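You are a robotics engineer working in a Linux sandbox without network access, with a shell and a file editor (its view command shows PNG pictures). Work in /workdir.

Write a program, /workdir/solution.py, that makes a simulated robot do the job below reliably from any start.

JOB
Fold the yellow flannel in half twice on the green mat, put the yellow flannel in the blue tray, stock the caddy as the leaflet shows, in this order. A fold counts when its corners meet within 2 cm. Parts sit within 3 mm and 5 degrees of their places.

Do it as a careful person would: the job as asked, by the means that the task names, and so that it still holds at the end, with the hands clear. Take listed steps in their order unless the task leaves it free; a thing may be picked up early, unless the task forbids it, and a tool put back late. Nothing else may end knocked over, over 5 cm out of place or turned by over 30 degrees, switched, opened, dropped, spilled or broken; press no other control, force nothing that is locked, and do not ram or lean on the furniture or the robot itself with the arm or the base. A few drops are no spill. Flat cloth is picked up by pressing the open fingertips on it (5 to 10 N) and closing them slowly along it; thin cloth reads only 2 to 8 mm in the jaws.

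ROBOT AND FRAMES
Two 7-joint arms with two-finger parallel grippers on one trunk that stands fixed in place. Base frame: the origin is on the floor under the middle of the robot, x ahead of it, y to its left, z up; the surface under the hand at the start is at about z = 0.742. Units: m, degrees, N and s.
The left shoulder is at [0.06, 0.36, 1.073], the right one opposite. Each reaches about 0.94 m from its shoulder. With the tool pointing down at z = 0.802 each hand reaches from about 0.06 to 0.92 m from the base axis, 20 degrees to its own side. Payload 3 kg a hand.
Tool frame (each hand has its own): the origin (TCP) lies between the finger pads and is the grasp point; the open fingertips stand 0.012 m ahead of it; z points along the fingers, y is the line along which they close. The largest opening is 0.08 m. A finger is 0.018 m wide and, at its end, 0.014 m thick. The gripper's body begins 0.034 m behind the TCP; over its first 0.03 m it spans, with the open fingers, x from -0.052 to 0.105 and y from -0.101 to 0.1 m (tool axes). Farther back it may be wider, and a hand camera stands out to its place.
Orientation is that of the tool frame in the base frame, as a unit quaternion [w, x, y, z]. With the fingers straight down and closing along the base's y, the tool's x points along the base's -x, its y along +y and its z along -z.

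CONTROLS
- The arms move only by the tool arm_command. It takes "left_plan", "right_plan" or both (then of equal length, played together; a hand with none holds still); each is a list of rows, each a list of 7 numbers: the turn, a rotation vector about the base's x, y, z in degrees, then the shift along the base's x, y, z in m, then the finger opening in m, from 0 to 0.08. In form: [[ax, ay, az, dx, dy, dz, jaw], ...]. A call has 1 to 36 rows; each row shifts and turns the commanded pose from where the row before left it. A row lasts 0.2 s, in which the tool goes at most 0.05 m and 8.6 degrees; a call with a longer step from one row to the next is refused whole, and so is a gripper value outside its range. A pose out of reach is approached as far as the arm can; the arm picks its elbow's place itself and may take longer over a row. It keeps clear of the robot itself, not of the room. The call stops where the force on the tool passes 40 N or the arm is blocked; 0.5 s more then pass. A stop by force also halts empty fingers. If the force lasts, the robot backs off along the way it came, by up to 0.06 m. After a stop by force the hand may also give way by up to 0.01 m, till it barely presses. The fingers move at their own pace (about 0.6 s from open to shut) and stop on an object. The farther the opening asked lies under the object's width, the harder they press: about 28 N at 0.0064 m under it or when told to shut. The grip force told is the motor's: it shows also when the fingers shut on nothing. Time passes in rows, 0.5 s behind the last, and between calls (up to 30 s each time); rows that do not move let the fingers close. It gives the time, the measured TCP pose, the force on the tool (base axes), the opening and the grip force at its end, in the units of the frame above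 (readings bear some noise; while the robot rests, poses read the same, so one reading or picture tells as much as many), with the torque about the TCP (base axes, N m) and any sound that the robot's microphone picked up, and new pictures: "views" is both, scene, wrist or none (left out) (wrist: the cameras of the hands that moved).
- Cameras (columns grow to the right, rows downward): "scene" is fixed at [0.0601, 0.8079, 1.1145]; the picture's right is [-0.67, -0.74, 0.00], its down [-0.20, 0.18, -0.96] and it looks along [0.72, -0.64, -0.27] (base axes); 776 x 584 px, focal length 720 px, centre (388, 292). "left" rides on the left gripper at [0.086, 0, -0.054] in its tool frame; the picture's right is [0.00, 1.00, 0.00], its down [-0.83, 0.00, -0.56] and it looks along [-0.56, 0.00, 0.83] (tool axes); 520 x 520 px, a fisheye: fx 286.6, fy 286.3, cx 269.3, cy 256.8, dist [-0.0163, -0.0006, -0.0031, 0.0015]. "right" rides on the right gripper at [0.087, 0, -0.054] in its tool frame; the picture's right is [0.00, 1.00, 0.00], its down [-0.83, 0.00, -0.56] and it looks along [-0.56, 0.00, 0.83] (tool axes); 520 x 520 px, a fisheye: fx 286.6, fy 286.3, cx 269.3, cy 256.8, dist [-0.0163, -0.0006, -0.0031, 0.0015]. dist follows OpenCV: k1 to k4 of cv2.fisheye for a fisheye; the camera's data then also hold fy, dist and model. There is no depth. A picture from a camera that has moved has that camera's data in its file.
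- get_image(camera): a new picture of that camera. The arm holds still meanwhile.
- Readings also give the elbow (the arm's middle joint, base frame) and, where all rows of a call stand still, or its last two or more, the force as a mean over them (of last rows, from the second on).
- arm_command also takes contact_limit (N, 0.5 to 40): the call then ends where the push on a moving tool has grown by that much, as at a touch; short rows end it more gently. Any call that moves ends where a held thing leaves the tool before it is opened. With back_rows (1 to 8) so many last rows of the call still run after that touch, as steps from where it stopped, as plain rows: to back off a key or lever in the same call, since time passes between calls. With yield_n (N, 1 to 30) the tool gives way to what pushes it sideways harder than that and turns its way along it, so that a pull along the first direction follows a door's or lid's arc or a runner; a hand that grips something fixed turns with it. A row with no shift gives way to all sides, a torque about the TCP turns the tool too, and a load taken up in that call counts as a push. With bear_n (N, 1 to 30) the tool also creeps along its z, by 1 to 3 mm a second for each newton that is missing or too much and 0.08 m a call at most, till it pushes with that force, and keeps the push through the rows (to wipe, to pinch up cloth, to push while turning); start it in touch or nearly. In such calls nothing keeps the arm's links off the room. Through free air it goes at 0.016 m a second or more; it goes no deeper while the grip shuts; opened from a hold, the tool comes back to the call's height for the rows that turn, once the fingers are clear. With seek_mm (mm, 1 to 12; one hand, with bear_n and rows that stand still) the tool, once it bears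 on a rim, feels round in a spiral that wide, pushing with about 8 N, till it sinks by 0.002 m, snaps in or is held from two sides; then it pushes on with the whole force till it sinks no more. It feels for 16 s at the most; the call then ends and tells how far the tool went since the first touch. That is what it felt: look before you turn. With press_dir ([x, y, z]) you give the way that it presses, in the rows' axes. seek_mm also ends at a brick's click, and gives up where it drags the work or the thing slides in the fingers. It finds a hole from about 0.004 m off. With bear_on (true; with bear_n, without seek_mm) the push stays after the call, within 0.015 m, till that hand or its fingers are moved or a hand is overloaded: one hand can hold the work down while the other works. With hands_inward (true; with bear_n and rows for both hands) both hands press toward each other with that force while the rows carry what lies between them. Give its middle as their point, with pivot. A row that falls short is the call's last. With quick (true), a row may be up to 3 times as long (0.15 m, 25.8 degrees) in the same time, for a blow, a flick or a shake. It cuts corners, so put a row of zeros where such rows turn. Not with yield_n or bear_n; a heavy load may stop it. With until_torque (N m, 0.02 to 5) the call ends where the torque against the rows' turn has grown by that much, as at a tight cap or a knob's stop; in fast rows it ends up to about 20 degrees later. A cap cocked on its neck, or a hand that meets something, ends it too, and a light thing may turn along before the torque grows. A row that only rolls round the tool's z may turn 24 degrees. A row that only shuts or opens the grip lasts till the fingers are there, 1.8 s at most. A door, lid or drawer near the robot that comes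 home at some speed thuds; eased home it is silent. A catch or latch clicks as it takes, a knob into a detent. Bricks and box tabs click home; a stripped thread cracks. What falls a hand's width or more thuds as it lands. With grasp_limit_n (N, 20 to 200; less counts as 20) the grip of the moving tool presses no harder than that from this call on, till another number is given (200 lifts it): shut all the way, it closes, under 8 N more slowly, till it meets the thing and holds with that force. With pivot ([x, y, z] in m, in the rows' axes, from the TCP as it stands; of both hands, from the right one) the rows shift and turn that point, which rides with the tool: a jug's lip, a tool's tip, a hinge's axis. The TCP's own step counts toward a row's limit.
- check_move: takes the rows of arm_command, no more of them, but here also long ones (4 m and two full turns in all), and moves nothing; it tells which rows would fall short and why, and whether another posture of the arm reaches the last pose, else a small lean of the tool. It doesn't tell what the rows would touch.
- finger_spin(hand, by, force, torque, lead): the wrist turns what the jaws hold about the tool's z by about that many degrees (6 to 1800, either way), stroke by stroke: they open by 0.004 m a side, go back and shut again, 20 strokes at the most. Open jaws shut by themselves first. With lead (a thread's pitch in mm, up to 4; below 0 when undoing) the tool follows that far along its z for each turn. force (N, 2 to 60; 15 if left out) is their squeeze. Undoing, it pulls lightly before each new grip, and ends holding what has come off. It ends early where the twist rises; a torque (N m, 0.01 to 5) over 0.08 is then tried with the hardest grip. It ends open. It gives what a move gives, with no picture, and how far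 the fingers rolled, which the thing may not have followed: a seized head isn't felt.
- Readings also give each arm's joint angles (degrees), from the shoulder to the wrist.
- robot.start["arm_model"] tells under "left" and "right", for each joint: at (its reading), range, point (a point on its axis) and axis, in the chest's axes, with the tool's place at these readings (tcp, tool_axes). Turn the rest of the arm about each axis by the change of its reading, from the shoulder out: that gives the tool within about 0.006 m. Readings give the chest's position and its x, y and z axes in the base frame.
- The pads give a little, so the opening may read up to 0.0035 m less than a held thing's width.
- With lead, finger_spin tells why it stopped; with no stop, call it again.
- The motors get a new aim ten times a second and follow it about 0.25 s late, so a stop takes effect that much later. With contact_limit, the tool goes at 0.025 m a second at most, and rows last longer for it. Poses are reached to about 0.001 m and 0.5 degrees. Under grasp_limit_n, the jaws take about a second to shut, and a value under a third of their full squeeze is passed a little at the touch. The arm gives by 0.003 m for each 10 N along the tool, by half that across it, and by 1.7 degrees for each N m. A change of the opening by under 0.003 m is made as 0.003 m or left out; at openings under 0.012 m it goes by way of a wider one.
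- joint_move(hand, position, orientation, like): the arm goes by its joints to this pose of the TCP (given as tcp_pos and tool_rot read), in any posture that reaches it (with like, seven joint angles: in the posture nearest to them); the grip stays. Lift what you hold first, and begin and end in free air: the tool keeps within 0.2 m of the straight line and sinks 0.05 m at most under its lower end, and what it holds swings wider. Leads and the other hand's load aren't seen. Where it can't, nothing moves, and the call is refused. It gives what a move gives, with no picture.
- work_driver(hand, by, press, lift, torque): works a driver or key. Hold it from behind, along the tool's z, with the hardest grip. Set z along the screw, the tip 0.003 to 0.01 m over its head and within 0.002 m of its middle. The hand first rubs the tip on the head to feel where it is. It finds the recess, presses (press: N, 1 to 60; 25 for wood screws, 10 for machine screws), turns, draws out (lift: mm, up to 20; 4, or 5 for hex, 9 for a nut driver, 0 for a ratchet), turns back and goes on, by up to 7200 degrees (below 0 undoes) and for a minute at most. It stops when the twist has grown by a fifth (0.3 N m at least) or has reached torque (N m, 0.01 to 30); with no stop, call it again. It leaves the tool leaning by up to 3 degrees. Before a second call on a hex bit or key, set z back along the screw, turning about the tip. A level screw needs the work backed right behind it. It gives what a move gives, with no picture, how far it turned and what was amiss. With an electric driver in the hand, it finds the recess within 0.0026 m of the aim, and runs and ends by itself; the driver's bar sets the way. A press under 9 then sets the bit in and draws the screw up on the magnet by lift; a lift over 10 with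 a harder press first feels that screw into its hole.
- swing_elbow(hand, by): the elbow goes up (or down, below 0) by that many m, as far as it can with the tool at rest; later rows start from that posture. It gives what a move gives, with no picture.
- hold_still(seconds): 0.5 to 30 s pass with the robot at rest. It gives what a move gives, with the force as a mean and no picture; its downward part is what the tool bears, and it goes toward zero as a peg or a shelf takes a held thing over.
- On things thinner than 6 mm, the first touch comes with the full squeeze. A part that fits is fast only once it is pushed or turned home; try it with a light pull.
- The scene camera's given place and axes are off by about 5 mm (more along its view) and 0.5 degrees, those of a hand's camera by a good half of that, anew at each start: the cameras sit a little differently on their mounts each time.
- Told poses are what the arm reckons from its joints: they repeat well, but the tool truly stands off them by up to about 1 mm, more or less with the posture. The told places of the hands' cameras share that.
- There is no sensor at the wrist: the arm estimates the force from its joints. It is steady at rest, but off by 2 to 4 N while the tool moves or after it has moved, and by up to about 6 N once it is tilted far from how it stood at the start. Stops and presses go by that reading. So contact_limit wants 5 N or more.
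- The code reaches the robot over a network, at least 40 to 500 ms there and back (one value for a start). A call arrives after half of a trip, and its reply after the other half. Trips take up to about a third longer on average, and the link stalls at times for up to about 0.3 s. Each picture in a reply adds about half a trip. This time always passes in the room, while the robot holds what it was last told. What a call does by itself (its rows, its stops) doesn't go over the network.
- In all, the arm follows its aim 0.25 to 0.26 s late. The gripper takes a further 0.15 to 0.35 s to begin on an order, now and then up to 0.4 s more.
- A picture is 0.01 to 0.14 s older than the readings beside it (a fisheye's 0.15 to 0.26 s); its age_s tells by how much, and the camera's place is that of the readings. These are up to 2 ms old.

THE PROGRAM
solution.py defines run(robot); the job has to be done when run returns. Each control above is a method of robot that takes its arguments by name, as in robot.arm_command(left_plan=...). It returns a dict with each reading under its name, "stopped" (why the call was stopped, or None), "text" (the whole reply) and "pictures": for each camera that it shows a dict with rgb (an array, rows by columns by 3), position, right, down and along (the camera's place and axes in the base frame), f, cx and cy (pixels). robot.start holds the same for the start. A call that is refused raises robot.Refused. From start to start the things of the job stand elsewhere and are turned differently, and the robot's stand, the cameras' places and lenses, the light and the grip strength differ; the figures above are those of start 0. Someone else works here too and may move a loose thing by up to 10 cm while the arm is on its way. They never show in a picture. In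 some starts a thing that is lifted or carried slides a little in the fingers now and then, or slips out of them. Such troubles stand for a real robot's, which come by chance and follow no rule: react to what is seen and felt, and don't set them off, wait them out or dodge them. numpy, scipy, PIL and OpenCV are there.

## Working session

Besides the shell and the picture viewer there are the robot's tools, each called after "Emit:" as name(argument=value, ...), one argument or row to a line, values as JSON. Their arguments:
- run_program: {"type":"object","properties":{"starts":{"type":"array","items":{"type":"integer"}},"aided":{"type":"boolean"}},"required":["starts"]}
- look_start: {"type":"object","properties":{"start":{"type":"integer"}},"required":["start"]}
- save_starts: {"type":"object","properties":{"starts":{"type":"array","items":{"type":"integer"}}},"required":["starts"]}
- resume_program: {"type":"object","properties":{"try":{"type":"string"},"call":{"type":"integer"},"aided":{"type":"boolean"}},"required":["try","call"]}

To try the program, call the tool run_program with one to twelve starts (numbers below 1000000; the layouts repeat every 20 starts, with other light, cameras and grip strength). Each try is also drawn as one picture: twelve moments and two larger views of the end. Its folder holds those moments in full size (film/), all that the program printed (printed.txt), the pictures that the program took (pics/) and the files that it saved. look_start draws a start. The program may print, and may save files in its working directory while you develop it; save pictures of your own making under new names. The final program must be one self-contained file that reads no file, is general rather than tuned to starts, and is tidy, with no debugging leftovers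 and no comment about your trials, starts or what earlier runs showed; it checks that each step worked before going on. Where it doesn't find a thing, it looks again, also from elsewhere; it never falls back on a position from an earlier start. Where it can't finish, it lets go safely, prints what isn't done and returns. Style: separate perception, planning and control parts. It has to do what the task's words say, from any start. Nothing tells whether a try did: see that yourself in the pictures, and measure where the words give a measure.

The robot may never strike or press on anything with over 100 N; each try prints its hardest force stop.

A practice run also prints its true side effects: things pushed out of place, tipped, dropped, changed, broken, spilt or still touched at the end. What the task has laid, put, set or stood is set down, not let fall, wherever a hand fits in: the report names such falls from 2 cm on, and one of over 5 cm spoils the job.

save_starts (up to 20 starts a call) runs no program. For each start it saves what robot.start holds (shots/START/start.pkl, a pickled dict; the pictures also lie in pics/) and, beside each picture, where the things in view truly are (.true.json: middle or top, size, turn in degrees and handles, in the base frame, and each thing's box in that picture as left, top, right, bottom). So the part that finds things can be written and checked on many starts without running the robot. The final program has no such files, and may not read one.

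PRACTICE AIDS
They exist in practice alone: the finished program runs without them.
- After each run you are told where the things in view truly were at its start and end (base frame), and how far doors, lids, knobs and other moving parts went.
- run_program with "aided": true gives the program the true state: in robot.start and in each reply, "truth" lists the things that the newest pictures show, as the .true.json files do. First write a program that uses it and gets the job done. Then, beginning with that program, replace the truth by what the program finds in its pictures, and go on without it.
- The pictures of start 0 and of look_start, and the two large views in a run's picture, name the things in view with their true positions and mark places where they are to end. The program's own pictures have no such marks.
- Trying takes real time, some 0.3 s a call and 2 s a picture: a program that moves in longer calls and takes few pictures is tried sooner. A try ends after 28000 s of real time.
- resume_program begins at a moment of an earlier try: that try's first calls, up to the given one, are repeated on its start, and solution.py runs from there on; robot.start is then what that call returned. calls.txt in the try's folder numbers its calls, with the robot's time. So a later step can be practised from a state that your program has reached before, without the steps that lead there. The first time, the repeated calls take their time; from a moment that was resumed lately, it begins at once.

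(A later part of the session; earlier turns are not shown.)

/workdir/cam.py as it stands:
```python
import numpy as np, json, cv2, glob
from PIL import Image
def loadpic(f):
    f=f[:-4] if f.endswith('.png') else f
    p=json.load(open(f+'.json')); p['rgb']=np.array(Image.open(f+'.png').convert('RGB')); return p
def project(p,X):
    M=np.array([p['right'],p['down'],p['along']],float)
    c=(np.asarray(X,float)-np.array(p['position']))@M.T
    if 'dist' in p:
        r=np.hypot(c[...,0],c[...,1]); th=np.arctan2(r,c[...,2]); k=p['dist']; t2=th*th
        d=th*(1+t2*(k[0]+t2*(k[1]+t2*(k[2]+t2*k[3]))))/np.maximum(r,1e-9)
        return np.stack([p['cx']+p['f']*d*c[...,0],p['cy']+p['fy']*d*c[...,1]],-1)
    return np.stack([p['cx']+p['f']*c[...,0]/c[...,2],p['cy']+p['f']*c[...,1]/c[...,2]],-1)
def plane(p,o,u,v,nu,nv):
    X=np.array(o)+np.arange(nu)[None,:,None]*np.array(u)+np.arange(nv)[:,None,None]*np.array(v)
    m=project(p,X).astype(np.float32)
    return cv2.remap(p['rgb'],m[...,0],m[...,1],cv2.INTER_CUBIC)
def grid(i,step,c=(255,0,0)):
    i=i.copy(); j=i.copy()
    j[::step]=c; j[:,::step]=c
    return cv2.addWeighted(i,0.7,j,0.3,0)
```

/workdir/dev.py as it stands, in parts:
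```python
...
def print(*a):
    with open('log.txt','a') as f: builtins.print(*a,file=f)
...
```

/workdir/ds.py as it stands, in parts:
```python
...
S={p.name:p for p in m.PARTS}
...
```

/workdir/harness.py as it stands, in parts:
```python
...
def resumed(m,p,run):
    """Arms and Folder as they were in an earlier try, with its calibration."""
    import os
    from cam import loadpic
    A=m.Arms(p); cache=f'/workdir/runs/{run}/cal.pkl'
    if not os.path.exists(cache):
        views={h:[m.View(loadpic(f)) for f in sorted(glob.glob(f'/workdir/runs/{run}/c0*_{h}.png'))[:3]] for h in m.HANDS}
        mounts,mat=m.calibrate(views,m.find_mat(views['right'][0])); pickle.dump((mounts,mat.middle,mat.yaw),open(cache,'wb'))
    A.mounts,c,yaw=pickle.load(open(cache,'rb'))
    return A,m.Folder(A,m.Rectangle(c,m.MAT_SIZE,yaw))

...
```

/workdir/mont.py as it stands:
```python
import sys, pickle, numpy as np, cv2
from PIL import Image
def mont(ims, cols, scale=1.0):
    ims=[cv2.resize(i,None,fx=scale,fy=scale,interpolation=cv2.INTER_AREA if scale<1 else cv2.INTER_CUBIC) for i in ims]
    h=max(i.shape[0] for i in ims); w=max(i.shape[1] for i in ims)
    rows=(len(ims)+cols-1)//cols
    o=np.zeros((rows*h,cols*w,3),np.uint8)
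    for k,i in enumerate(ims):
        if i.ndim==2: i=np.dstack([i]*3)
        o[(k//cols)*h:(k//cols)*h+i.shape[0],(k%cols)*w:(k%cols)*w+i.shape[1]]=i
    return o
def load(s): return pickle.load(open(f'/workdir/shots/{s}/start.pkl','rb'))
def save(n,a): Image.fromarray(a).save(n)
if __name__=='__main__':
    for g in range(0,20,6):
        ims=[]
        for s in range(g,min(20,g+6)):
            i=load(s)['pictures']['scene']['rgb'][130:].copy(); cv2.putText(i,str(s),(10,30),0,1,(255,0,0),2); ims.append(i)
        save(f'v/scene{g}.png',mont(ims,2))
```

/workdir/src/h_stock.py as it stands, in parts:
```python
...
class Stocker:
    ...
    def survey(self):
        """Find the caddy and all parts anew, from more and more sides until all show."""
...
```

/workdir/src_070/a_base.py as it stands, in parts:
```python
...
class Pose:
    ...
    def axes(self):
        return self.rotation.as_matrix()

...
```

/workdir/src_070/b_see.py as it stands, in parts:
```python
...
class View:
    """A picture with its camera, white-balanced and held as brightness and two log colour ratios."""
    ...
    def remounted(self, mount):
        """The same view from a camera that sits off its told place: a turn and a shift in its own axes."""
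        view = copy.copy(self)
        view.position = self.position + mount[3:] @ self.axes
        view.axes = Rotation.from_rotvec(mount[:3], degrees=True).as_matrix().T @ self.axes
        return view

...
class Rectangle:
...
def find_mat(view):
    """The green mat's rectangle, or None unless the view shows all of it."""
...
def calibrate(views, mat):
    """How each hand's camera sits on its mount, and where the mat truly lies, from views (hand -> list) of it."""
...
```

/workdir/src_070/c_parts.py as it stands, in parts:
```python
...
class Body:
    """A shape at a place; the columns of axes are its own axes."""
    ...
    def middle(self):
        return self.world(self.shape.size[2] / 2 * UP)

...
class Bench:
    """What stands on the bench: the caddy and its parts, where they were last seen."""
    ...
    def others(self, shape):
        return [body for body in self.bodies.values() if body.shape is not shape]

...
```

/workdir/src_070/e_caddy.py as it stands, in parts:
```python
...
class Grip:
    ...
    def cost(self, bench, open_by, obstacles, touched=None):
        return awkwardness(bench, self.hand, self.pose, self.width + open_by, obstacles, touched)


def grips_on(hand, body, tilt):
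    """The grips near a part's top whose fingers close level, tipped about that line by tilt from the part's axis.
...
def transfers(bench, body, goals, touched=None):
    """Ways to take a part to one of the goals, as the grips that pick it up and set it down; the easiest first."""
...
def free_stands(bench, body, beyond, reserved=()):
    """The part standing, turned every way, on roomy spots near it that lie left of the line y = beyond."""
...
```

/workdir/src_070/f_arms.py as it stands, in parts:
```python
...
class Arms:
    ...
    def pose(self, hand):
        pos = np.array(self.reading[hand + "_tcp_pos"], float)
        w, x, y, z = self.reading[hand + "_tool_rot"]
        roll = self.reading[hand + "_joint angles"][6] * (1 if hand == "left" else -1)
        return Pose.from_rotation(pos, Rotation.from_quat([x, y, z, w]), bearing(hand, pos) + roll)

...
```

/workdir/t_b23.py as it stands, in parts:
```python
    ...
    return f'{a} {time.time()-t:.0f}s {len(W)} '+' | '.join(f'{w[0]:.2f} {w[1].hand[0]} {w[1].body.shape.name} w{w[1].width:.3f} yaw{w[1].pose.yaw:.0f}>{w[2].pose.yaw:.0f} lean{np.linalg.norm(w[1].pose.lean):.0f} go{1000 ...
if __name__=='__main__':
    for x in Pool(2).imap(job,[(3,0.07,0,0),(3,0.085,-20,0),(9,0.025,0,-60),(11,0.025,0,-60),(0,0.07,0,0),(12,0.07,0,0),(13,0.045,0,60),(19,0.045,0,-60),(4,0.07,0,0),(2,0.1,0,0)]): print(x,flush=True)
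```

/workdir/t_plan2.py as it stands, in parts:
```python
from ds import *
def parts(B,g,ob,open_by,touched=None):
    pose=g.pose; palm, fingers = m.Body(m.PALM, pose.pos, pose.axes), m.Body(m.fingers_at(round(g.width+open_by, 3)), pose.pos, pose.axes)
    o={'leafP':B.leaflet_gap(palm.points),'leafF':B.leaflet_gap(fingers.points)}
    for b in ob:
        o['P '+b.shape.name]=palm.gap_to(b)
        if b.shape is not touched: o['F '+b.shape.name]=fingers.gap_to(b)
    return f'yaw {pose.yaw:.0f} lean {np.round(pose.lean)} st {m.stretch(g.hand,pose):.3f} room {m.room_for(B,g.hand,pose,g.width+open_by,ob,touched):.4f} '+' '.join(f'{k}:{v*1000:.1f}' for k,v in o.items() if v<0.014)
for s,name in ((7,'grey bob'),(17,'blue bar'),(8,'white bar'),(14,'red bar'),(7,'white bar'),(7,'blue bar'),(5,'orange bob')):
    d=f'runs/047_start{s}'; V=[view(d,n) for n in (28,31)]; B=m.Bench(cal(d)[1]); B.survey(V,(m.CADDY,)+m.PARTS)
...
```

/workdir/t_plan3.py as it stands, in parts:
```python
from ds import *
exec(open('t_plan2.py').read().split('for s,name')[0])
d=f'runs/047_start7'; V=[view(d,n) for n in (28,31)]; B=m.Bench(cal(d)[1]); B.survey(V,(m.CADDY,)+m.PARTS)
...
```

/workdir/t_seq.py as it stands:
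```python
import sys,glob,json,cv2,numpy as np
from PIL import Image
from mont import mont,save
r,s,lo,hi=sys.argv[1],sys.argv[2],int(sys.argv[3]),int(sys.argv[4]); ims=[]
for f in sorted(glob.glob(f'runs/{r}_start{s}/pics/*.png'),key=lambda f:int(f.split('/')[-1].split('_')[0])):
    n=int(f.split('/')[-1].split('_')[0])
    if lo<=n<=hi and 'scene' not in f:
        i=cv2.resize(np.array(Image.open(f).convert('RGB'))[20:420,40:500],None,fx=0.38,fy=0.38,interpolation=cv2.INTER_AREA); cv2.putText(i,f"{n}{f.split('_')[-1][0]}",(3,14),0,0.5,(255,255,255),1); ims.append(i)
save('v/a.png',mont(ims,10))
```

View /workdir/v/a.png

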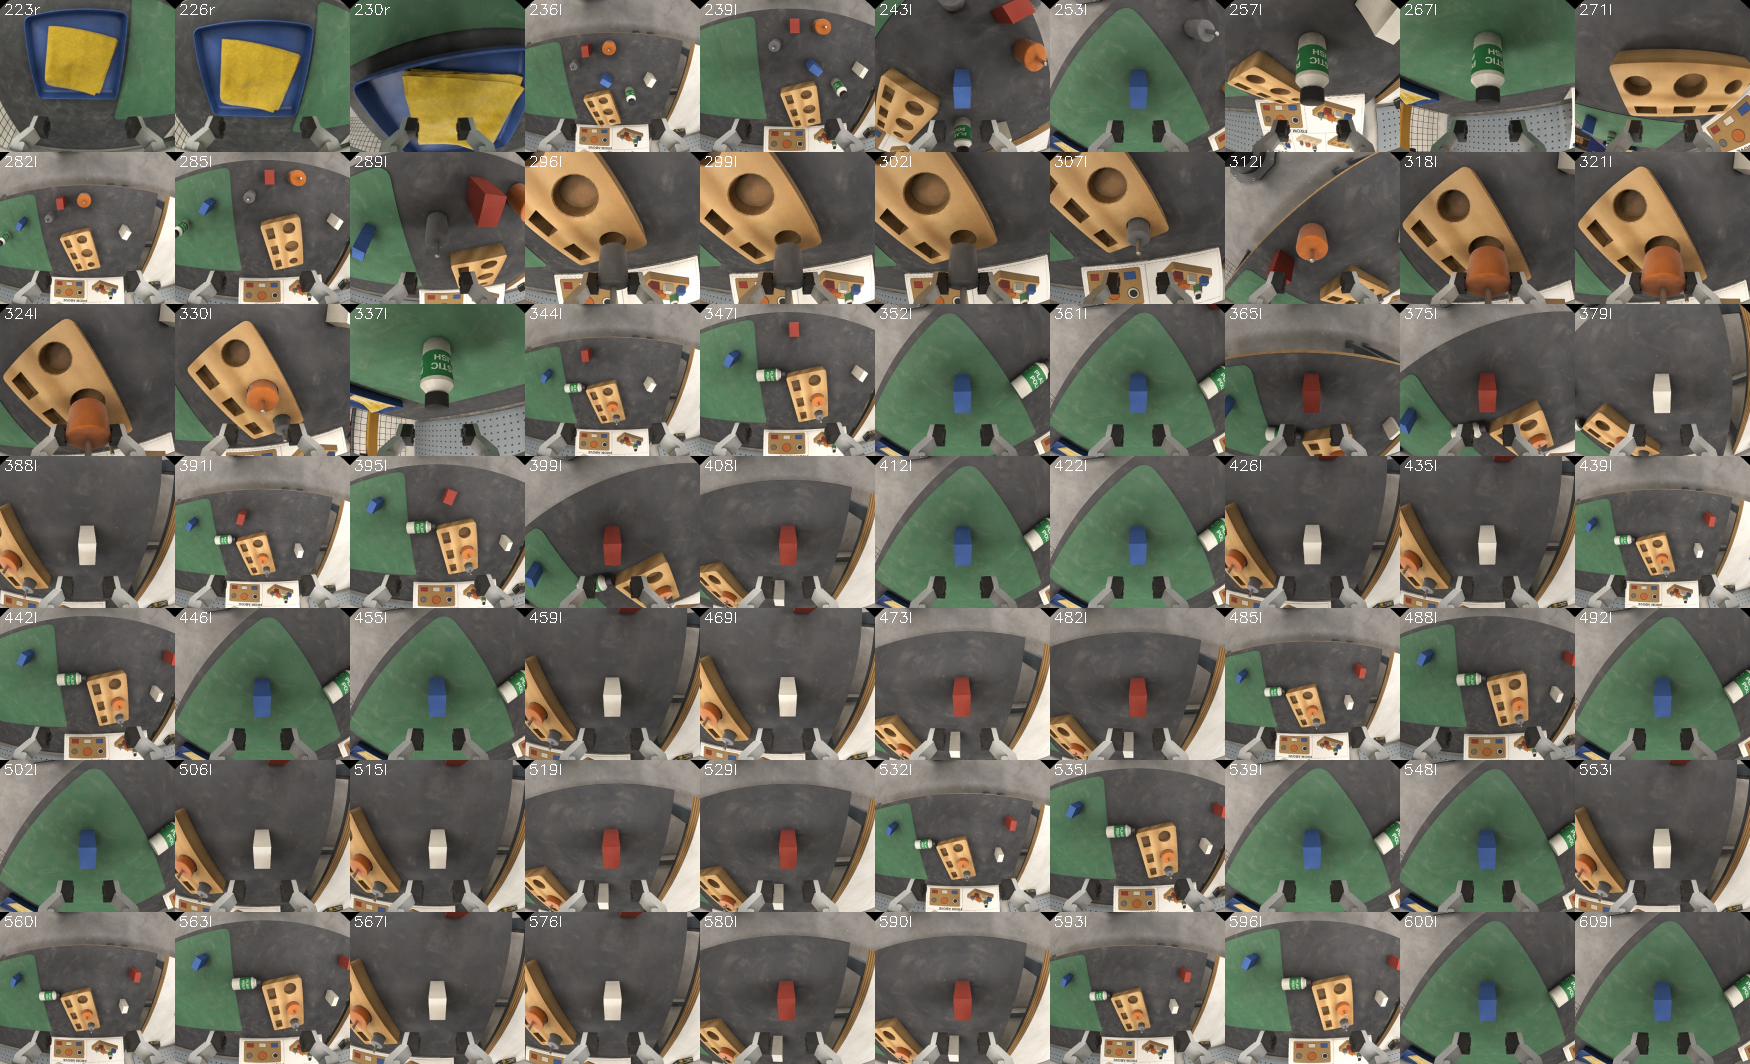

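```bash
cd /workdir; cat > t_b24.py <<'E'
import harness,glob,pickle,numpy as np,cv2,sys,time
from cam import loadpic
m=harness.load(); m.note=lambda *a:None
exec(open('t_plan2.py').read().split('for s,name')[0].replace('from ds import *',''))
D='runs/070_start223/pics/'
def load():
    F={h:[f for f in sorted(glob.glob(D+f'0*_{h}.png')) if '000_' not in f] for h in m.HANDS}
    views={h:[m.View(loadpic(f)) for f in F[h][:3]] for h in m.HANDS}
    mo,mat=m.calibrate(views,m.find_mat(views['right'][0]))
    B=m.Bench(mat); V=lambda *n:[m.View(loadpic(D+f'{k:03d}_left.png')).remounted(mo['left']) for k in n]
    B.survey(V(236,239),(m.CADDY,)+m.PARTS,B.LIKELY); B.survey(V(282,285),(m.CADDY,)+m.PARTS,B.LIKELY)
    print(B.survey(V(344,347),(m.CADDY,)+m.PARTS,B.LIKELY))
    pickle.dump(dict(mat=(mat.middle,mat.yaw),leaflet=B.leaflet,stocked=[s.name for s in B.stocked],bodies={k.name:(b.pos,b.axes) for k,b in B.bodies.items()}),open('v/b223.pkl','wb'))
def bench():
    d=pickle.load(open('/workdir/v/b223.pkl','rb')); S={p.name:p for p in (m.CADDY,)+m.PARTS}
    B=m.Bench(m.Rectangle(d['mat'][0],m.MAT_SIZE,d['mat'][1])); B.leaflet=d['leaflet']; B.bodies={S[k]:m.Body(S[k],*v) for k,v in d['bodies'].items()}; B.stocked={S[k] for k in d['stocked']}; return B
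if __name__=='__main__':
    load(); B=bench()
    for b in B.bodies.values(): print(b.shape.name,b.middle.round(3),b.axes[:,2].round(2),b.shape in B.stocked)
    b=B.bodies[m.BOTTLE]; ob=B.others(m.BOTTLE)
    for t in m.TILTS:
        for h in m.HANDS:
            for g in m.grips_on(h,b,t):
                if t>0: print(h,t,round(g.cost(B,m.OPEN_BY,ob),2),g.pose.pos.round(3),parts(B,g,ob,m.OPEN_BY))
    print(m.transfers(B,b,list(m.free_stands(B,b,B.mat.middle[1])))[:1])
E
export OMP_NUM_THREADS=1 OPENBLAS_NUM_THREADS=1; python3 t_b24.py
```

```text
[]
caddy [0.809 0.16  0.756] [-0.  0.  1.] False
red bar [0.59  0.097 0.768] [0. 0. 1.] False
blue bar [ 0.659 -0.079  0.769] [0. 0. 1.] False
orange bob [0.804 0.181 0.772] [-0.  0.  1.] True
bottle [0.725 0.027 0.758] [-0.05  1.    0.  ] False
white bar [0.703 0.322 0.768] [0. 0. 1.] False
grey bob [0.872 0.198 0.774] [-0.  0.  1.] True
left 25 inf [0.724 0.046 0.758] yaw 93 lean [  3. -65.] st 0.622 room -0.0186 P caddy:-18.6 F caddy:-5.6 P red bar:11.5 P orange bob:4.3
right 25 inf [0.724 0.046 0.758] yaw 93 lean [  3. -65.] st 0.835 room -0.0186 P caddy:-18.6 F caddy:-5.6 P red bar:11.5 P orange bob:4.3
left 30 inf [0.724 0.046 0.758] yaw 93 lean [  3. -60.] st 0.620 room -0.0161 P caddy:-16.1 F caddy:-3.0 P red bar:11.5 P orange bob:5.8
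right 30 inf [0.724 0.046 0.758] yaw 93 lean [  3. -60.] st 0.824 room -0.0161 P caddy:-16.1 F caddy:-3.0 P red bar:11.5 P orange bob:5.8
left 35 inf [0.724 0.046 0.758] yaw 93 lean [  3. -55.] st 0.618 room -0.0154 P caddy:-15.4 F caddy:-1.0 P red bar:11.5 P orange bob:11.5
right 35 inf [0.724 0.046 0.758] yaw 93 lean [  3. -55.] st 0.813 room -0.0154 P caddy:-15.4 F caddy:-1.0 P red bar:11.5 P orange bob:11.5
left 40 inf [0.724 0.05  0.764] yaw 93 lean [  3. -50.] st 0.615 room -0.0158 P caddy:-15.8 F caddy:3.9 P red bar:11.4
right 40 inf [0.724 0.05  0.764] yaw 93 lean [  3. -50.] st 0.803 room -0.0158 P caddy:-15.8 F caddy:3.9 P red bar:11.4
left 45 inf [0.724 0.05  0.764] yaw 93 lean [  2. -45.] st 0.615 room -0.0155 P caddy:-15.5 F caddy:4.9 P red bar:11.5
right 45 inf [0.724 0.05  0.764] yaw 93 lean [  2. -45.] st 0.792 room -0.0155 P caddy:-15.5 F caddy:4.9 P red bar:11.5
left 50 inf [0.724 0.05  0.764] yaw 93 lean [  2. -40.] st 0.616 room -0.0095 P caddy:-9.5 F caddy:6.2 P red bar:11.6
right 50 inf [0.724 0.05  0.764] yaw 93 lean [  2. -40.] st 0.780 room -0.0095 P caddy:-9.5 F caddy:6.2 P red bar:11.6
left 55 inf [0.724 0.05  0.764] yaw 93 lean [  2. -35.] st 0.617 room -0.0036 P caddy:-3.6 F caddy:8.3 P red bar:11.8
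right 55 inf [0.724 0.05  0.764] yaw 93 lean [  2. -35.] st 0.769 room -0.0036 P caddy:-3.6 F caddy:8.3 P red bar:11.8
left 60 inf [0.724 0.05  0.764] yaw 93 lean [  2. -30.] st 0.620 room 0.0023 P caddy:2.3 F caddy:10.2 P red bar:11.9
right 60 inf [0.724 0.05  0.764] yaw 93 lean [  2. -30.] st 0.758 room 0.0023 P caddy:2.3 F caddy:10.2 P red bar:11.9
left 65 inf [0.724 0.05  0.764] yaw 93 lean [  1. -25.] st 0.623 room 0.0074 P caddy:7.4 F caddy:12.0 P red bar:12.0
right 65 inf [0.724 0.05  0.764] yaw 93 lean [  1. -25.] st 0.747 room 0.0074 P caddy:7.4 F caddy:12.0 P red bar:12.0
[]
```

```bash
cd /workdir; cat src/g_fold.py
```

```text
# ======================================================================================
# Control: the flannel
# ======================================================================================

class Folder:
    """Opens the flannel out, folds it and lays it in the tray.

    Cloth that is let down on the mat tucks its corners under. So whatever is laid first hangs
    before the bench and is then drawn over the bench's edge. Places are given as ahead of
    the mat's near edge, aside of the lane along which the flannel is laid, and height.
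    """

    PASSES, ROUNDS = 40, 10     # how often in all it tries to lay the flannel open, and to fold it
    HEAP_ENDS = ([-0.3, -1], [-0.3, -1], [-1, -0.1], None)     # where it takes a heap that stays a heap, in turn
    TRAILING_END, OPEN_CORNER = [0, 1], [-1, 1]
    HANG = -0.065               # ahead of the mat, where hanging halves are clear of the bench

    def __init__(self, arms, mat):
        self.arms, self.mat = arms, mat
        self.near = mat.middle[0] - mat.size[0] / 2
        shoulder_x, shoulder_y, _ = SHOULDER["left"]
        self.lane = max(mat.middle[1] - 0.035, shoulder_y - 0.135 - np.sqrt(0.85 ** 2 - (self.near + 0.235 - shoulder_x) ** 2))
        self.far = min(0.265, shoulder_x - self.near + np.sqrt(0.85 ** 2 - (shoulder_y - 0.135 - self.lane) ** 2))
        self.misses, self.passes_left = 0, self.PASSES
        self.tray = None

    def spot(self, ahead, aside, height):
        return np.array([self.near + ahead, self.lane + aside, MAT_Z + height])

    def hover(self, hand, ahead, aside, height, yaw=0.0):
        return reaching(hand, self.spot(ahead, aside, height), yaw)

    def see(self, hand):
        return Flannel(self.arms.look(hand), self.mat.middle)

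    def withdraw(self, hand):
        """The path that takes a hand up from the bench and out to its side."""
        pose = self.arms.pose(hand)
        return [pose.raised(max(MAT_Z + 0.14 - pose.pos[2], 0)), self.hover(hand, -0.03, 0.36 if hand == "left" else -0.36, 0.26)]

    def survey(self, ahead=0.11, aside=0.0, height=0.26):
        """Take both empty hands away and look at the flannel from above, or from farther round if it does not show."""
        arms = self.arms
        arms.jaw.update(dict.fromkeys(HANDS, JAW_MAX))
        arms.move(left=self.withdraw("left"), right=[self.withdraw("right")[0], self.hover("right", ahead, aside, height)])
        for hand in HANDS if height > 0.25 else ():
            arms.unwind(hand)
        for other in (-0.25, 0.1):
            try:
                return self.see("right")
            except Trouble:
                arms.move(right=self.hover("right", 0.08, other, 0.34))
        return self.see("right")

    # ---- pinching

    def holds(self, hand):
        return self.arms.jaw[hand] <= SOFT_JAW and self.arms.width(hand) > CLOTH_WIDTH and self.arms.squeeze(hand) > 1

    def pinches(self, flannel):
        """The planner for pinches that need not be exact; their opening changes after each miss."""
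        return Pinches(flannel, self.tray, self.near - 0.02, PINCH_JAW + 0.006 * (self.misses % 3))

    def touch_down(self, poses, jaw, force, thick=0.003):
        """Set the open fingertips on the cloth; returns the torques that the hands felt just before."""
        self.arms.jaw.update(dict.fromkeys(poses, jaw))
        self.arms.move(**{hand: [pose.raised(0.07), pose.raised(thick + 0.01), pose.raised(thick)] for hand, pose in poses.items()})
        unloaded = {hand: self.arms.torque(hand) for hand in poses}
        self.arms.press(poses, force, 6)
        return unloaded

    def level(self, hand, yaw, unloaded):
        """Roll a hand that presses on uneven cloth until both fingertips bear a share of the load."""
        arms, axis = self.arms, at(heading(yaw), 0)
        jaw = arms.jaw[hand]
        for _ in range(3):
            share = (arms.torque(hand) - unloaded) @ axis / (PINCH_FORCE * (jaw / 2 + 0.007))
            if abs(share) < 0.7:
                return
            arms.play({hand: [[*0.55 * np.sign(share) * axis, 0, 0, 0, jaw]] * 2 + [[0] * 6 + [jaw]] * 3},
                      bear_n=PINCH_FORCE, press_dir=DOWN)

    def closing_rows(self, hand, yaw, shut=0.0):
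        """Rows that shut the fingers slowly; the hand stirs a little, as a row at rest would wait for them."""
        gap = max(self.arms.width(hand), 0.0)
        return [[0, 0, 0, *((-1) ** k * 0.0012 * heading(yaw)), 0, width]
                for k, width in enumerate([*np.linspace(gap, min(gap, 0.011), 7)[1:], shut, shut])]

    def pinch(self, poses, jaw=PINCH_JAW, thick=0.003, uneven=False, shut=0.0):
        """Press the open fingertips on the cloth, close them slowly and ease off; says whether all hands hold it."""
        arms = self.arms
        unloaded = self.touch_down(poses, jaw, PINCH_FORCE, thick)
        for hand in poses if uneven else ():
            self.level(hand, poses[hand].yaw, unloaded[hand])
        for _ in range(3):
            rows = {hand: self.closing_rows(hand, pose.yaw, shut) for hand, pose in poses.items()}
            if not arms.play(rows, bear_n=PINCH_FORCE, press_dir=DOWN):
                break
            arms.jaw.update({hand: max(arms.width(hand), 0.0) for hand in poses})
            arms.press(poses, PINCH_FORCE, 4)
        arms.play({hand: [[0, 0, 0, 0, 0, 0.001, shut]] * 4 + [[0, 0, 0, 0, 0, 0.003, shut]] * 3 for hand in poses})
        held = all(self.holds(hand) for hand in poses)
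        self.misses += not held
        note("pinch", held) if not held else None
        return held

    def let_go(self, *hands):
        self.arms.grip(**dict.fromkeys(hands, 0.05))
        self.arms.move(speed=0.15, **{hand: self.arms.pose(hand).raised(0.06) for hand in hands})

    def take(self, hand, lookout, choose, thick=0.003):
        """Look from lookout and make the first possible one of the pinches that choose(planner) lists."""
        arms = self.arms
        other = arms.pose("left" if hand == "right" else "right")
        for _ in range(4):
            arms.jaw[hand] = JAW_MAX
            arms.move(**{hand: lookout})
            planner = self.pinches(self.see(hand))
            choices = ({hand: [pose.raised(0.07), pose]} for pose in choose(planner) if pose is not None and hands_clear(pose, other))
            if self.pinch({hand: arms.first_possible(choices)[hand][-1]}, planner.jaw, thick, uneven=True):
                return
            self.let_go(hand)
        raise Trouble(f"the {hand} hand gets no hold of the flannel")

    # ---- carrying

    def span(self):
        return float(np.linalg.norm(self.arms.pose("left").pos - self.arms.pose("right").pos))

    def carry(self, stations, span, yaws=INWARD_YAW, speed=0.15):
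        """Move both hands, span apart, through (ahead, aside, height) stations."""
        self.arms.move(speed=speed, **{hand: [self.hover(hand, ahead, aside + way * span / 2, height, yaws[hand])
                                              for ahead, aside, height in stations]
                                       for hand, way in (("left", 1), ("right", -1))})
        if not all(self.holds(hand) for hand in HANDS):
            raise Trouble("the flannel slipped out of a hand")

    def hang_and_lay(self, span, first=0.0, last=0.0, yaws=INWARD_YAW):
        """Let the flannel hang from both hands and draw it out flat on the mat, from one aside to another."""
        self.carry([(0.05, first, 0.2), (-0.05, first, 0.3)], span, yaws, 0.2)
        self.carry([(-0.05, first, 0.21), (0.1, (first + last) / 2, 0.19),
                    (self.far - 0.015, last, 0.115 + (0.265 - self.far) / 2), (self.far, last, 0.055)], span, yaws)

    def put_down(self):
        """Let go of whatever the hands still hold, low over the mat."""
        arms = self.arms
        holding = [hand for hand in HANDS if self.holds(hand)]
        for hand in HANDS:
            if hand not in holding:
                arms.grip(**{hand: 0.05})
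                arms.head_for(**{hand: self.withdraw(hand)})
        if not holding:
            return
        middle = np.mean([arms.pose(hand).pos for hand in holding], axis=0)
        if middle[2] > MAT_Z + 0.075 or middle[0] < self.near:
            shift = (self.spot(0.22, 0.0, 0.0) - middle)[:2]
            arms.head_for(speed=0.15, **{hand: [
                reaching(hand, at(arms.pose(hand).pos[:2] + share * shift, MAT_Z + height), arms.pose(hand).yaw)
                for share, height in ((0.3, 0.26), (0.7, 0.2), (1, 0.06))] for hand in holding})
        arms.grip(**dict.fromkeys(holding, 0.05))

    # ---- opening out

    def trail(self, stations):
        """Let the flannel hang from the right hand and draw it along the mat, through (aside, height) stations."""
        yaw = bearing("right", self.spot(0.13, 0, 0))
        path = [self.hover("right", 0.13, aside, height, yaw) for aside, height in stations]
        self.arms.move(right=path[0])
        self.arms.move(speed=0.17, right=path[1:])

    def lay_from_heap(self, flannel, end):
        """Find two neighbouring corners of a heap, as the lowest points of the hanging cloth, and lay it out by them."""
        arms, shift = self.arms, max(0.0, -0.075 - self.lane)
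        self.take("right", reaching("right", at(flannel.middle - (0.06, 0), MAT_Z + 0.24)), lambda plan: plan.on_heap(end), 0.01)
        arms.move(right=eased("right", arms.pose("right").raised(0.1 if self.mat.outside_by(flannel.middle) < 0 else 0.35)))
        self.trail([(min(0.11 + shift, 0.17), 0.47), (shift - 0.07, 0.29), (shift - 0.25, 0.13), (shift - 0.3, 0.12)])
        try:
            self.take("left", self.hover("left", 0.17, 0.05 + shift, 0.22), thick=0.005, choose=lambda plan: [
                plan.outermost("left", [0, 1], yaws_about(-30, 30)), plan.outermost("left", [0, 1], [-75, -90])])
        except Trouble:     # held near its middle, the flannel is too short for two hands: take it by its trailing end instead
            if end == self.TRAILING_END or not self.holds("right"):
                raise
            note("short")
            arms.move(left=self.withdraw("left"), right=[eased("right", arms.pose("right").raised(by)) for by in (0.1, 0.33)])
            self.trail([(0.08, 0.45), (0.11, 0.3), (-0.02, 0.16), (-0.14, 0.05)])
            self.let_go("right")
            return self.lay_from_heap(self.survey(), self.TRAILING_END)
        span = self.span()
        note("diagonal", span)
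        self.hang_and_lay(span, 0.08 - span / 2, 0.14 - span / 2, dict(left=-85.0, right=0.0))
        self.let_go("right")
        self.take("right", self.hover("right", 0.07, -0.07, 0.22), Pinches.at_trailing_corner)
        note("side", self.span())
        self.hang_and_lay(np.clip(self.span() - 0.015, 0.2, 0.26))
        self.let_go(*HANDS)

    def lay_again(self, flannel):
        """Take the two near corners of a roughly open flannel and lay it out anew by them."""
        planner, poses, clean = self.pinches(flannel), {}, True
        for hand, way in (("left", 0.8), ("right", -0.8)):
            poses[hand] = planner.at_corner(hand, [-1, way])
            if poses[hand] is None:
                poses[hand], clean = required(planner.outermost(hand, [-1, way], yaws_about(INWARD_YAW[hand], 30))), False
        if poses["left"].pos[1] - poses["right"].pos[1] < 0.14 or not hands_clear(*poses.values()):
            return self.lay_from_heap(flannel, self.HEAP_ENDS[0])
        if not self.pinch(poses, planner.jaw, uneven=not clean):
            raise Trouble("a pinch came up empty")
        note("pair", clean, self.span())
        self.hang_and_lay(min(self.span() + 0.02, FLANNEL_SIDE - 2 * SIDE_INSET - 0.01 if clean else 0.25))
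        self.let_go(*HANDS)

    def open_out(self):
        """Lay the flannel out until it lies open; returns it with its square."""
        as_heap = as_sheet = 0      # passes in a row that found it so
        while True:
            flannel = self.survey()
            sheet, share = flannel.spread_sheet(), flannel.area / FLANNEL_SIDE ** 2
            note("open", share)
            if sheet is not None:
                return flannel, sheet
            if not self.passes_left:
                raise Trouble("the flannel does not come open")
            self.passes_left -= 1
            as_heap = as_heap + 1 if share < 0.36 else 0
            as_sheet = as_sheet + 1 if (share > 0.54 or flannel.is_folded(1, slack=0.015)) and as_sheet < 4 else 0
            try:
                if as_sheet:
                    self.lay_again(flannel)
                elif flannel.is_folded(2, slack=0.015):
                    self.lay_from_heap(flannel, self.OPEN_CORNER)
                else:
                    self.lay_from_heap(flannel, self.HEAP_ENDS[max(as_heap - 1, 0) % len(self.HEAP_ENDS)])
            except Trouble as trouble:
                note("trouble", trouble)
                self.put_down()

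    # ---- folding

    def lay_folded(self, span, aside, last_height):
        """Draw the halves that hang before the bench on to the mat; the opened fingers stroke the crease flat."""
        arms = self.arms
        self.carry([(self.HANG, aside, 0.19)], span)
        arms.wait(1.0)
        self.carry([(self.HANG, aside, 0.115), (0.07, aside, 0.09), (0.155, aside, last_height + 0.008), (0.17, aside, last_height)],
                   span, speed=0.12)
        arms.grip(**dict.fromkeys(HANDS, 0.02))
        arms.head_for(speed=0.1, **{hand: [eased(hand, arms.pose(hand).shifted(step)) for step in ([0.035, 0, 0], [0.04, 0, 0.05])]
                                    for hand in HANDS})

    def fold_first(self, flannel, sheet):
        """Lift the sheet by its middle line, so that both halves hang together, and lay them down."""
        if not self.pinch(crease_pinches(flannel, sheet)):
            raise Trouble("a pinch came up empty")
        span = self.span() - 0.002
        self.carry([(0.14, 0, 0.1), (0.05, 0, 0.19)], span)
        self.lay_folded(span, 0.0, 0.02)
        note("STAGE first")
        flannel = self.survey(0.1, 0, 0.2)
        if not flannel.is_folded(1):
            raise Trouble("the first fold's corners do not meet")
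        return flannel

    def see_ledge(self, hand, edge, yaw, inset):
        """Look closely from outside at an edge of the folded flannel, with yaw pointing inward.
        Returns where the edge lies and how far the top layer lies back from it."""
        inward, turn = heading(yaw), max(yaw, bearing(hand, edge) - 110)
        self.arms.move(**{hand: required(pinch_pose(hand, edge + inset * inward, turn, 2)).raised(0.04)})
        flannel = self.see(hand)
        edge = edge - flannel.reach(edge, -inward, 0.025) * inward
        return edge, flannel.ledge(edge, inward)

    def bare_lower_layer(self, edge, yaw):
        """Push the strip's upper layer back until a narrow ledge of the lower one shows; returns its edge."""
        arms, inward = self.arms, heading(yaw)
        arms.jaw["left"] = PINCH_JAW
        for attempt in range(5):
            edge, ledge = self.see_ledge("left", edge, yaw, 0.022)
            if ledge > 0.0065:
                return edge
            push = 0.008 + 0.001 * attempt if ledge > 0.0045 else 0.011     # the cloth springs back by some 4 mm
            self.touch_down({"left": required(pinch_pose("left", edge + (0.012 + ledge) * inward, yaw, 2))}, PINCH_JAW, 5)
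            arms.play({"left": [[0, 0, 0, *(push / 4 * inward), 0, PINCH_JAW]] * 4}, bear_n=5, press_dir=DOWN)
            arms.move(speed=0.1, left=arms.pose("left").raised(0.012))
            note("push", push)
        raise Trouble("the strip's lower layer does not show")

    def take_open_edge(self, edge, yaw):
        """Pinch both layers at a place on the strip's open edge with the left hand.

        A pinch takes only the layer that the fingertips touch. So the fingers lean, and just their rims
        bear on the lower layer, which lifts the upper one in. The hand then leans out of the right arm's way.
        """
        arms = self.arms
        for inset in (0.0045, 0.006, 0.007):
            edge = self.bare_lower_layer(edge, yaw)
            if self.pinch({"left": required(pinch_pose("left", edge + inset * heading(yaw), yaw, 1, 24))}, shut=SOFT_JAW):
                arms.move(speed=0.1, left=arms.pose("left").raised(0.005))
                if mat_shows(arms.look("left"), edge + 0.005 * heading(yaw)) and arms.width("left") > 0.0028:
                    return arms.move(left=replace(arms.pose("left"), lean=np.array([32.0, -10.0])))
                break
            arms.grip(left=PINCH_JAW)
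        raise Trouble("the left hand gets no hold of the strip's lower layer")

    def fold_second(self, flannel):
        """Lift the strip by its middle line, turn it side-on and lay its halves down together."""
        arms, strip = self.arms, flannel.box()
        ahead = heading(strip.yaw)
        edge = strip.middle - flannel.reach(strip.middle, -ahead) * ahead
        crease = strip.middle + (flannel.reach(strip.middle, ahead) - 0.009) * ahead
        arms.move(right=Pose(at(crease - [0.06, 0.24], MAT_Z + 0.17), 180), left=Pose(at(edge + [0, 0.2], MAT_Z + 0.17)))
        self.take_open_edge(edge, strip.yaw)
        for inset in (0, 0.003, -0.002):
            if self.pinch({"right": required(pinch_pose("right", crease - inset * ahead, strip.yaw + 180, 2))}, thick=0.004):
                break
            self.let_go("right")
        else:
            raise Trouble("the right hand gets no hold of the strip's crease")
        span, aside = self.span() + 0.002, self.mat.middle[1] + 0.025 - self.lane
        start, goal = (arms.pose("left").pos + arms.pose("right").pos)[:2] / 2, self.spot(-0.04, aside, 0)[:2]
        arms.move(speed=0.14, **arms.first_possible(quarter_turn(start, goal, span, leans) for leans in (
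            (28, -4), (25, -6), (32, 0), (30, -10), (22, -12), (35, -6))))
        self.lay_folded(span, aside, 0.029)
        note("STAGE second")
        flannel = self.survey(0.08, aside, 0.16)
        arms.move(right=self.withdraw("right"))
        if not (flannel.is_folded(2) and self.layers_meet("left", flannel, 0.017)):
            raise Trouble("the second fold's corners do not meet")
        return flannel

    def layers_meet(self, hand, flannel, within):
        """Whether the top layer comes near enough to the folded flannel's open side, which the silhouette does not tell."""
        arms, square = self.arms, flannel.box()
        edge = square.place(0.04 - square.size[0] / 2, square.size[1] / 2)
        arms.jaw[hand] = PINCH_JAW
        arms.move(**{hand: reaching(hand, at(edge, MAT_Z + 0.14), -90)})
        note("STAGE side")
        _, ledge = self.see_ledge(hand, edge, square.yaw - 90, 0.04)
        arms.move(**{hand: self.withdraw(hand)})
        return ledge < within

    # ---- into the tray

    def squeeze_corner(self, tip, outward):
        """Take the folded flannel's closed corner, where all layers join, between the right hand's fingers."""
        arms = self.arms
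        pose = required(pinch_pose("right", tip - 0.017 * outward, angle_of(outward), 0))
        self.touch_down({"right": pose}, 0.064, 5)
        arms.play({"right": [[0, 0, 0, 0, 0, 0.0005, 0.064]] * 2})
        for _ in range(3):
            if not arms.play({"right": self.closing_rows("right", pose.yaw) + [[0] * 7]}):
                break
        arms.move(speed=0.05, right=arms.pose("right").raised(0.008))

    def see_tray(self):
        """Find where the tray stands now."""
        self.arms.jaw["right"] = JAW_MAX
        for ahead, aside, height in ((-0.02, -0.31, 0.2), (-0.08, -0.3, 0.33), (-0.1, -0.4, 0.33)):
            self.arms.move(right=[self.withdraw("right")[0], reaching("right", at(self.mat.place(ahead, aside), MAT_Z + height))])
            self.tray = find_tray(self.arms.look("right"))
            if self.tray is not None:
                return
        raise Trouble("the tray is not in view")

    def see_folded(self, place):
        """Look at the folded flannel from above a place."""
        self.arms.move(right=reaching("right", at(place - (0.03, 0), MAT_Z + 0.16)))
        flannel = self.see("right")
        if not flannel.is_folded(2, slack=0.008):
            raise Trouble("the flannel has come open")
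        return flannel

    def lay_in_tray(self, flannel):
        """Draw the folded flannel into the tray, closed corner first."""
        arms, leading = self.arms, -45.0
        self.see_tray()
        flannel = self.see_folded(flannel.middle)
        for _ in range(3):
            leading += wrap(flannel.box().yaw + 45 - leading, 90)
            tip = flannel.farthest(heading(leading))
            self.squeeze_corner(tip, heading(leading))
            if self.holds("right"):
                arms.head_for(speed=0.1, right=way_into_tray(self.tray, tip))
                leading = -65.0
            middle = arms.pose("right").pos[:2] - 0.1 * heading(leading)
            arms.grip(right=0.03)
            arms.move(right=arms.pose("right").raised(0.06))
            note("STAGE tray")
            self.see_tray()
            flannel = self.see_folded(middle)
            if flannel.lies_in(self.tray):
                if self.layers_meet("right", flannel, 0.02):
                    return
                break
        raise Trouble("the flannel does not lie folded in the tray")

    def fold_and_stow(self):
        """The flannel's whole job; whatever goes wrong, it starts again from laying the flannel out."""
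        self.see_tray()
        for left_over in reversed(range(self.ROUNDS)):
            try:
                return self.lay_in_tray(self.fold_second(self.fold_first(*self.open_out())))
            except Trouble as trouble:
                note("redo", trouble)
                self.put_down()
                if not (left_over and self.passes_left):
                    raise
```

```bash
cd /workdir; python3 t_seq.py 070 215 22 480; cp v/a.png v/b.png; ls runs/070_start215/pics | grep right.png | tail -12 | tr '\n' ' '; ls runs/070_start227/pics | grep right.png | tail -12 | tr '\n' ' '
```

```text
330_right.png 344_right.png 379_right.png 388_right.png 391_right.png 404_right.png 407_right.png 411_right.png 509_right.png 518_right.png 539_right.png 549_right.png 094_right.png 110_right.png 124_right.png 141_right.png 153_right.png 168_right.png 213_right.png 223_right.png 226_right.png 239_right.png 242_right.png 247_right.png 
```

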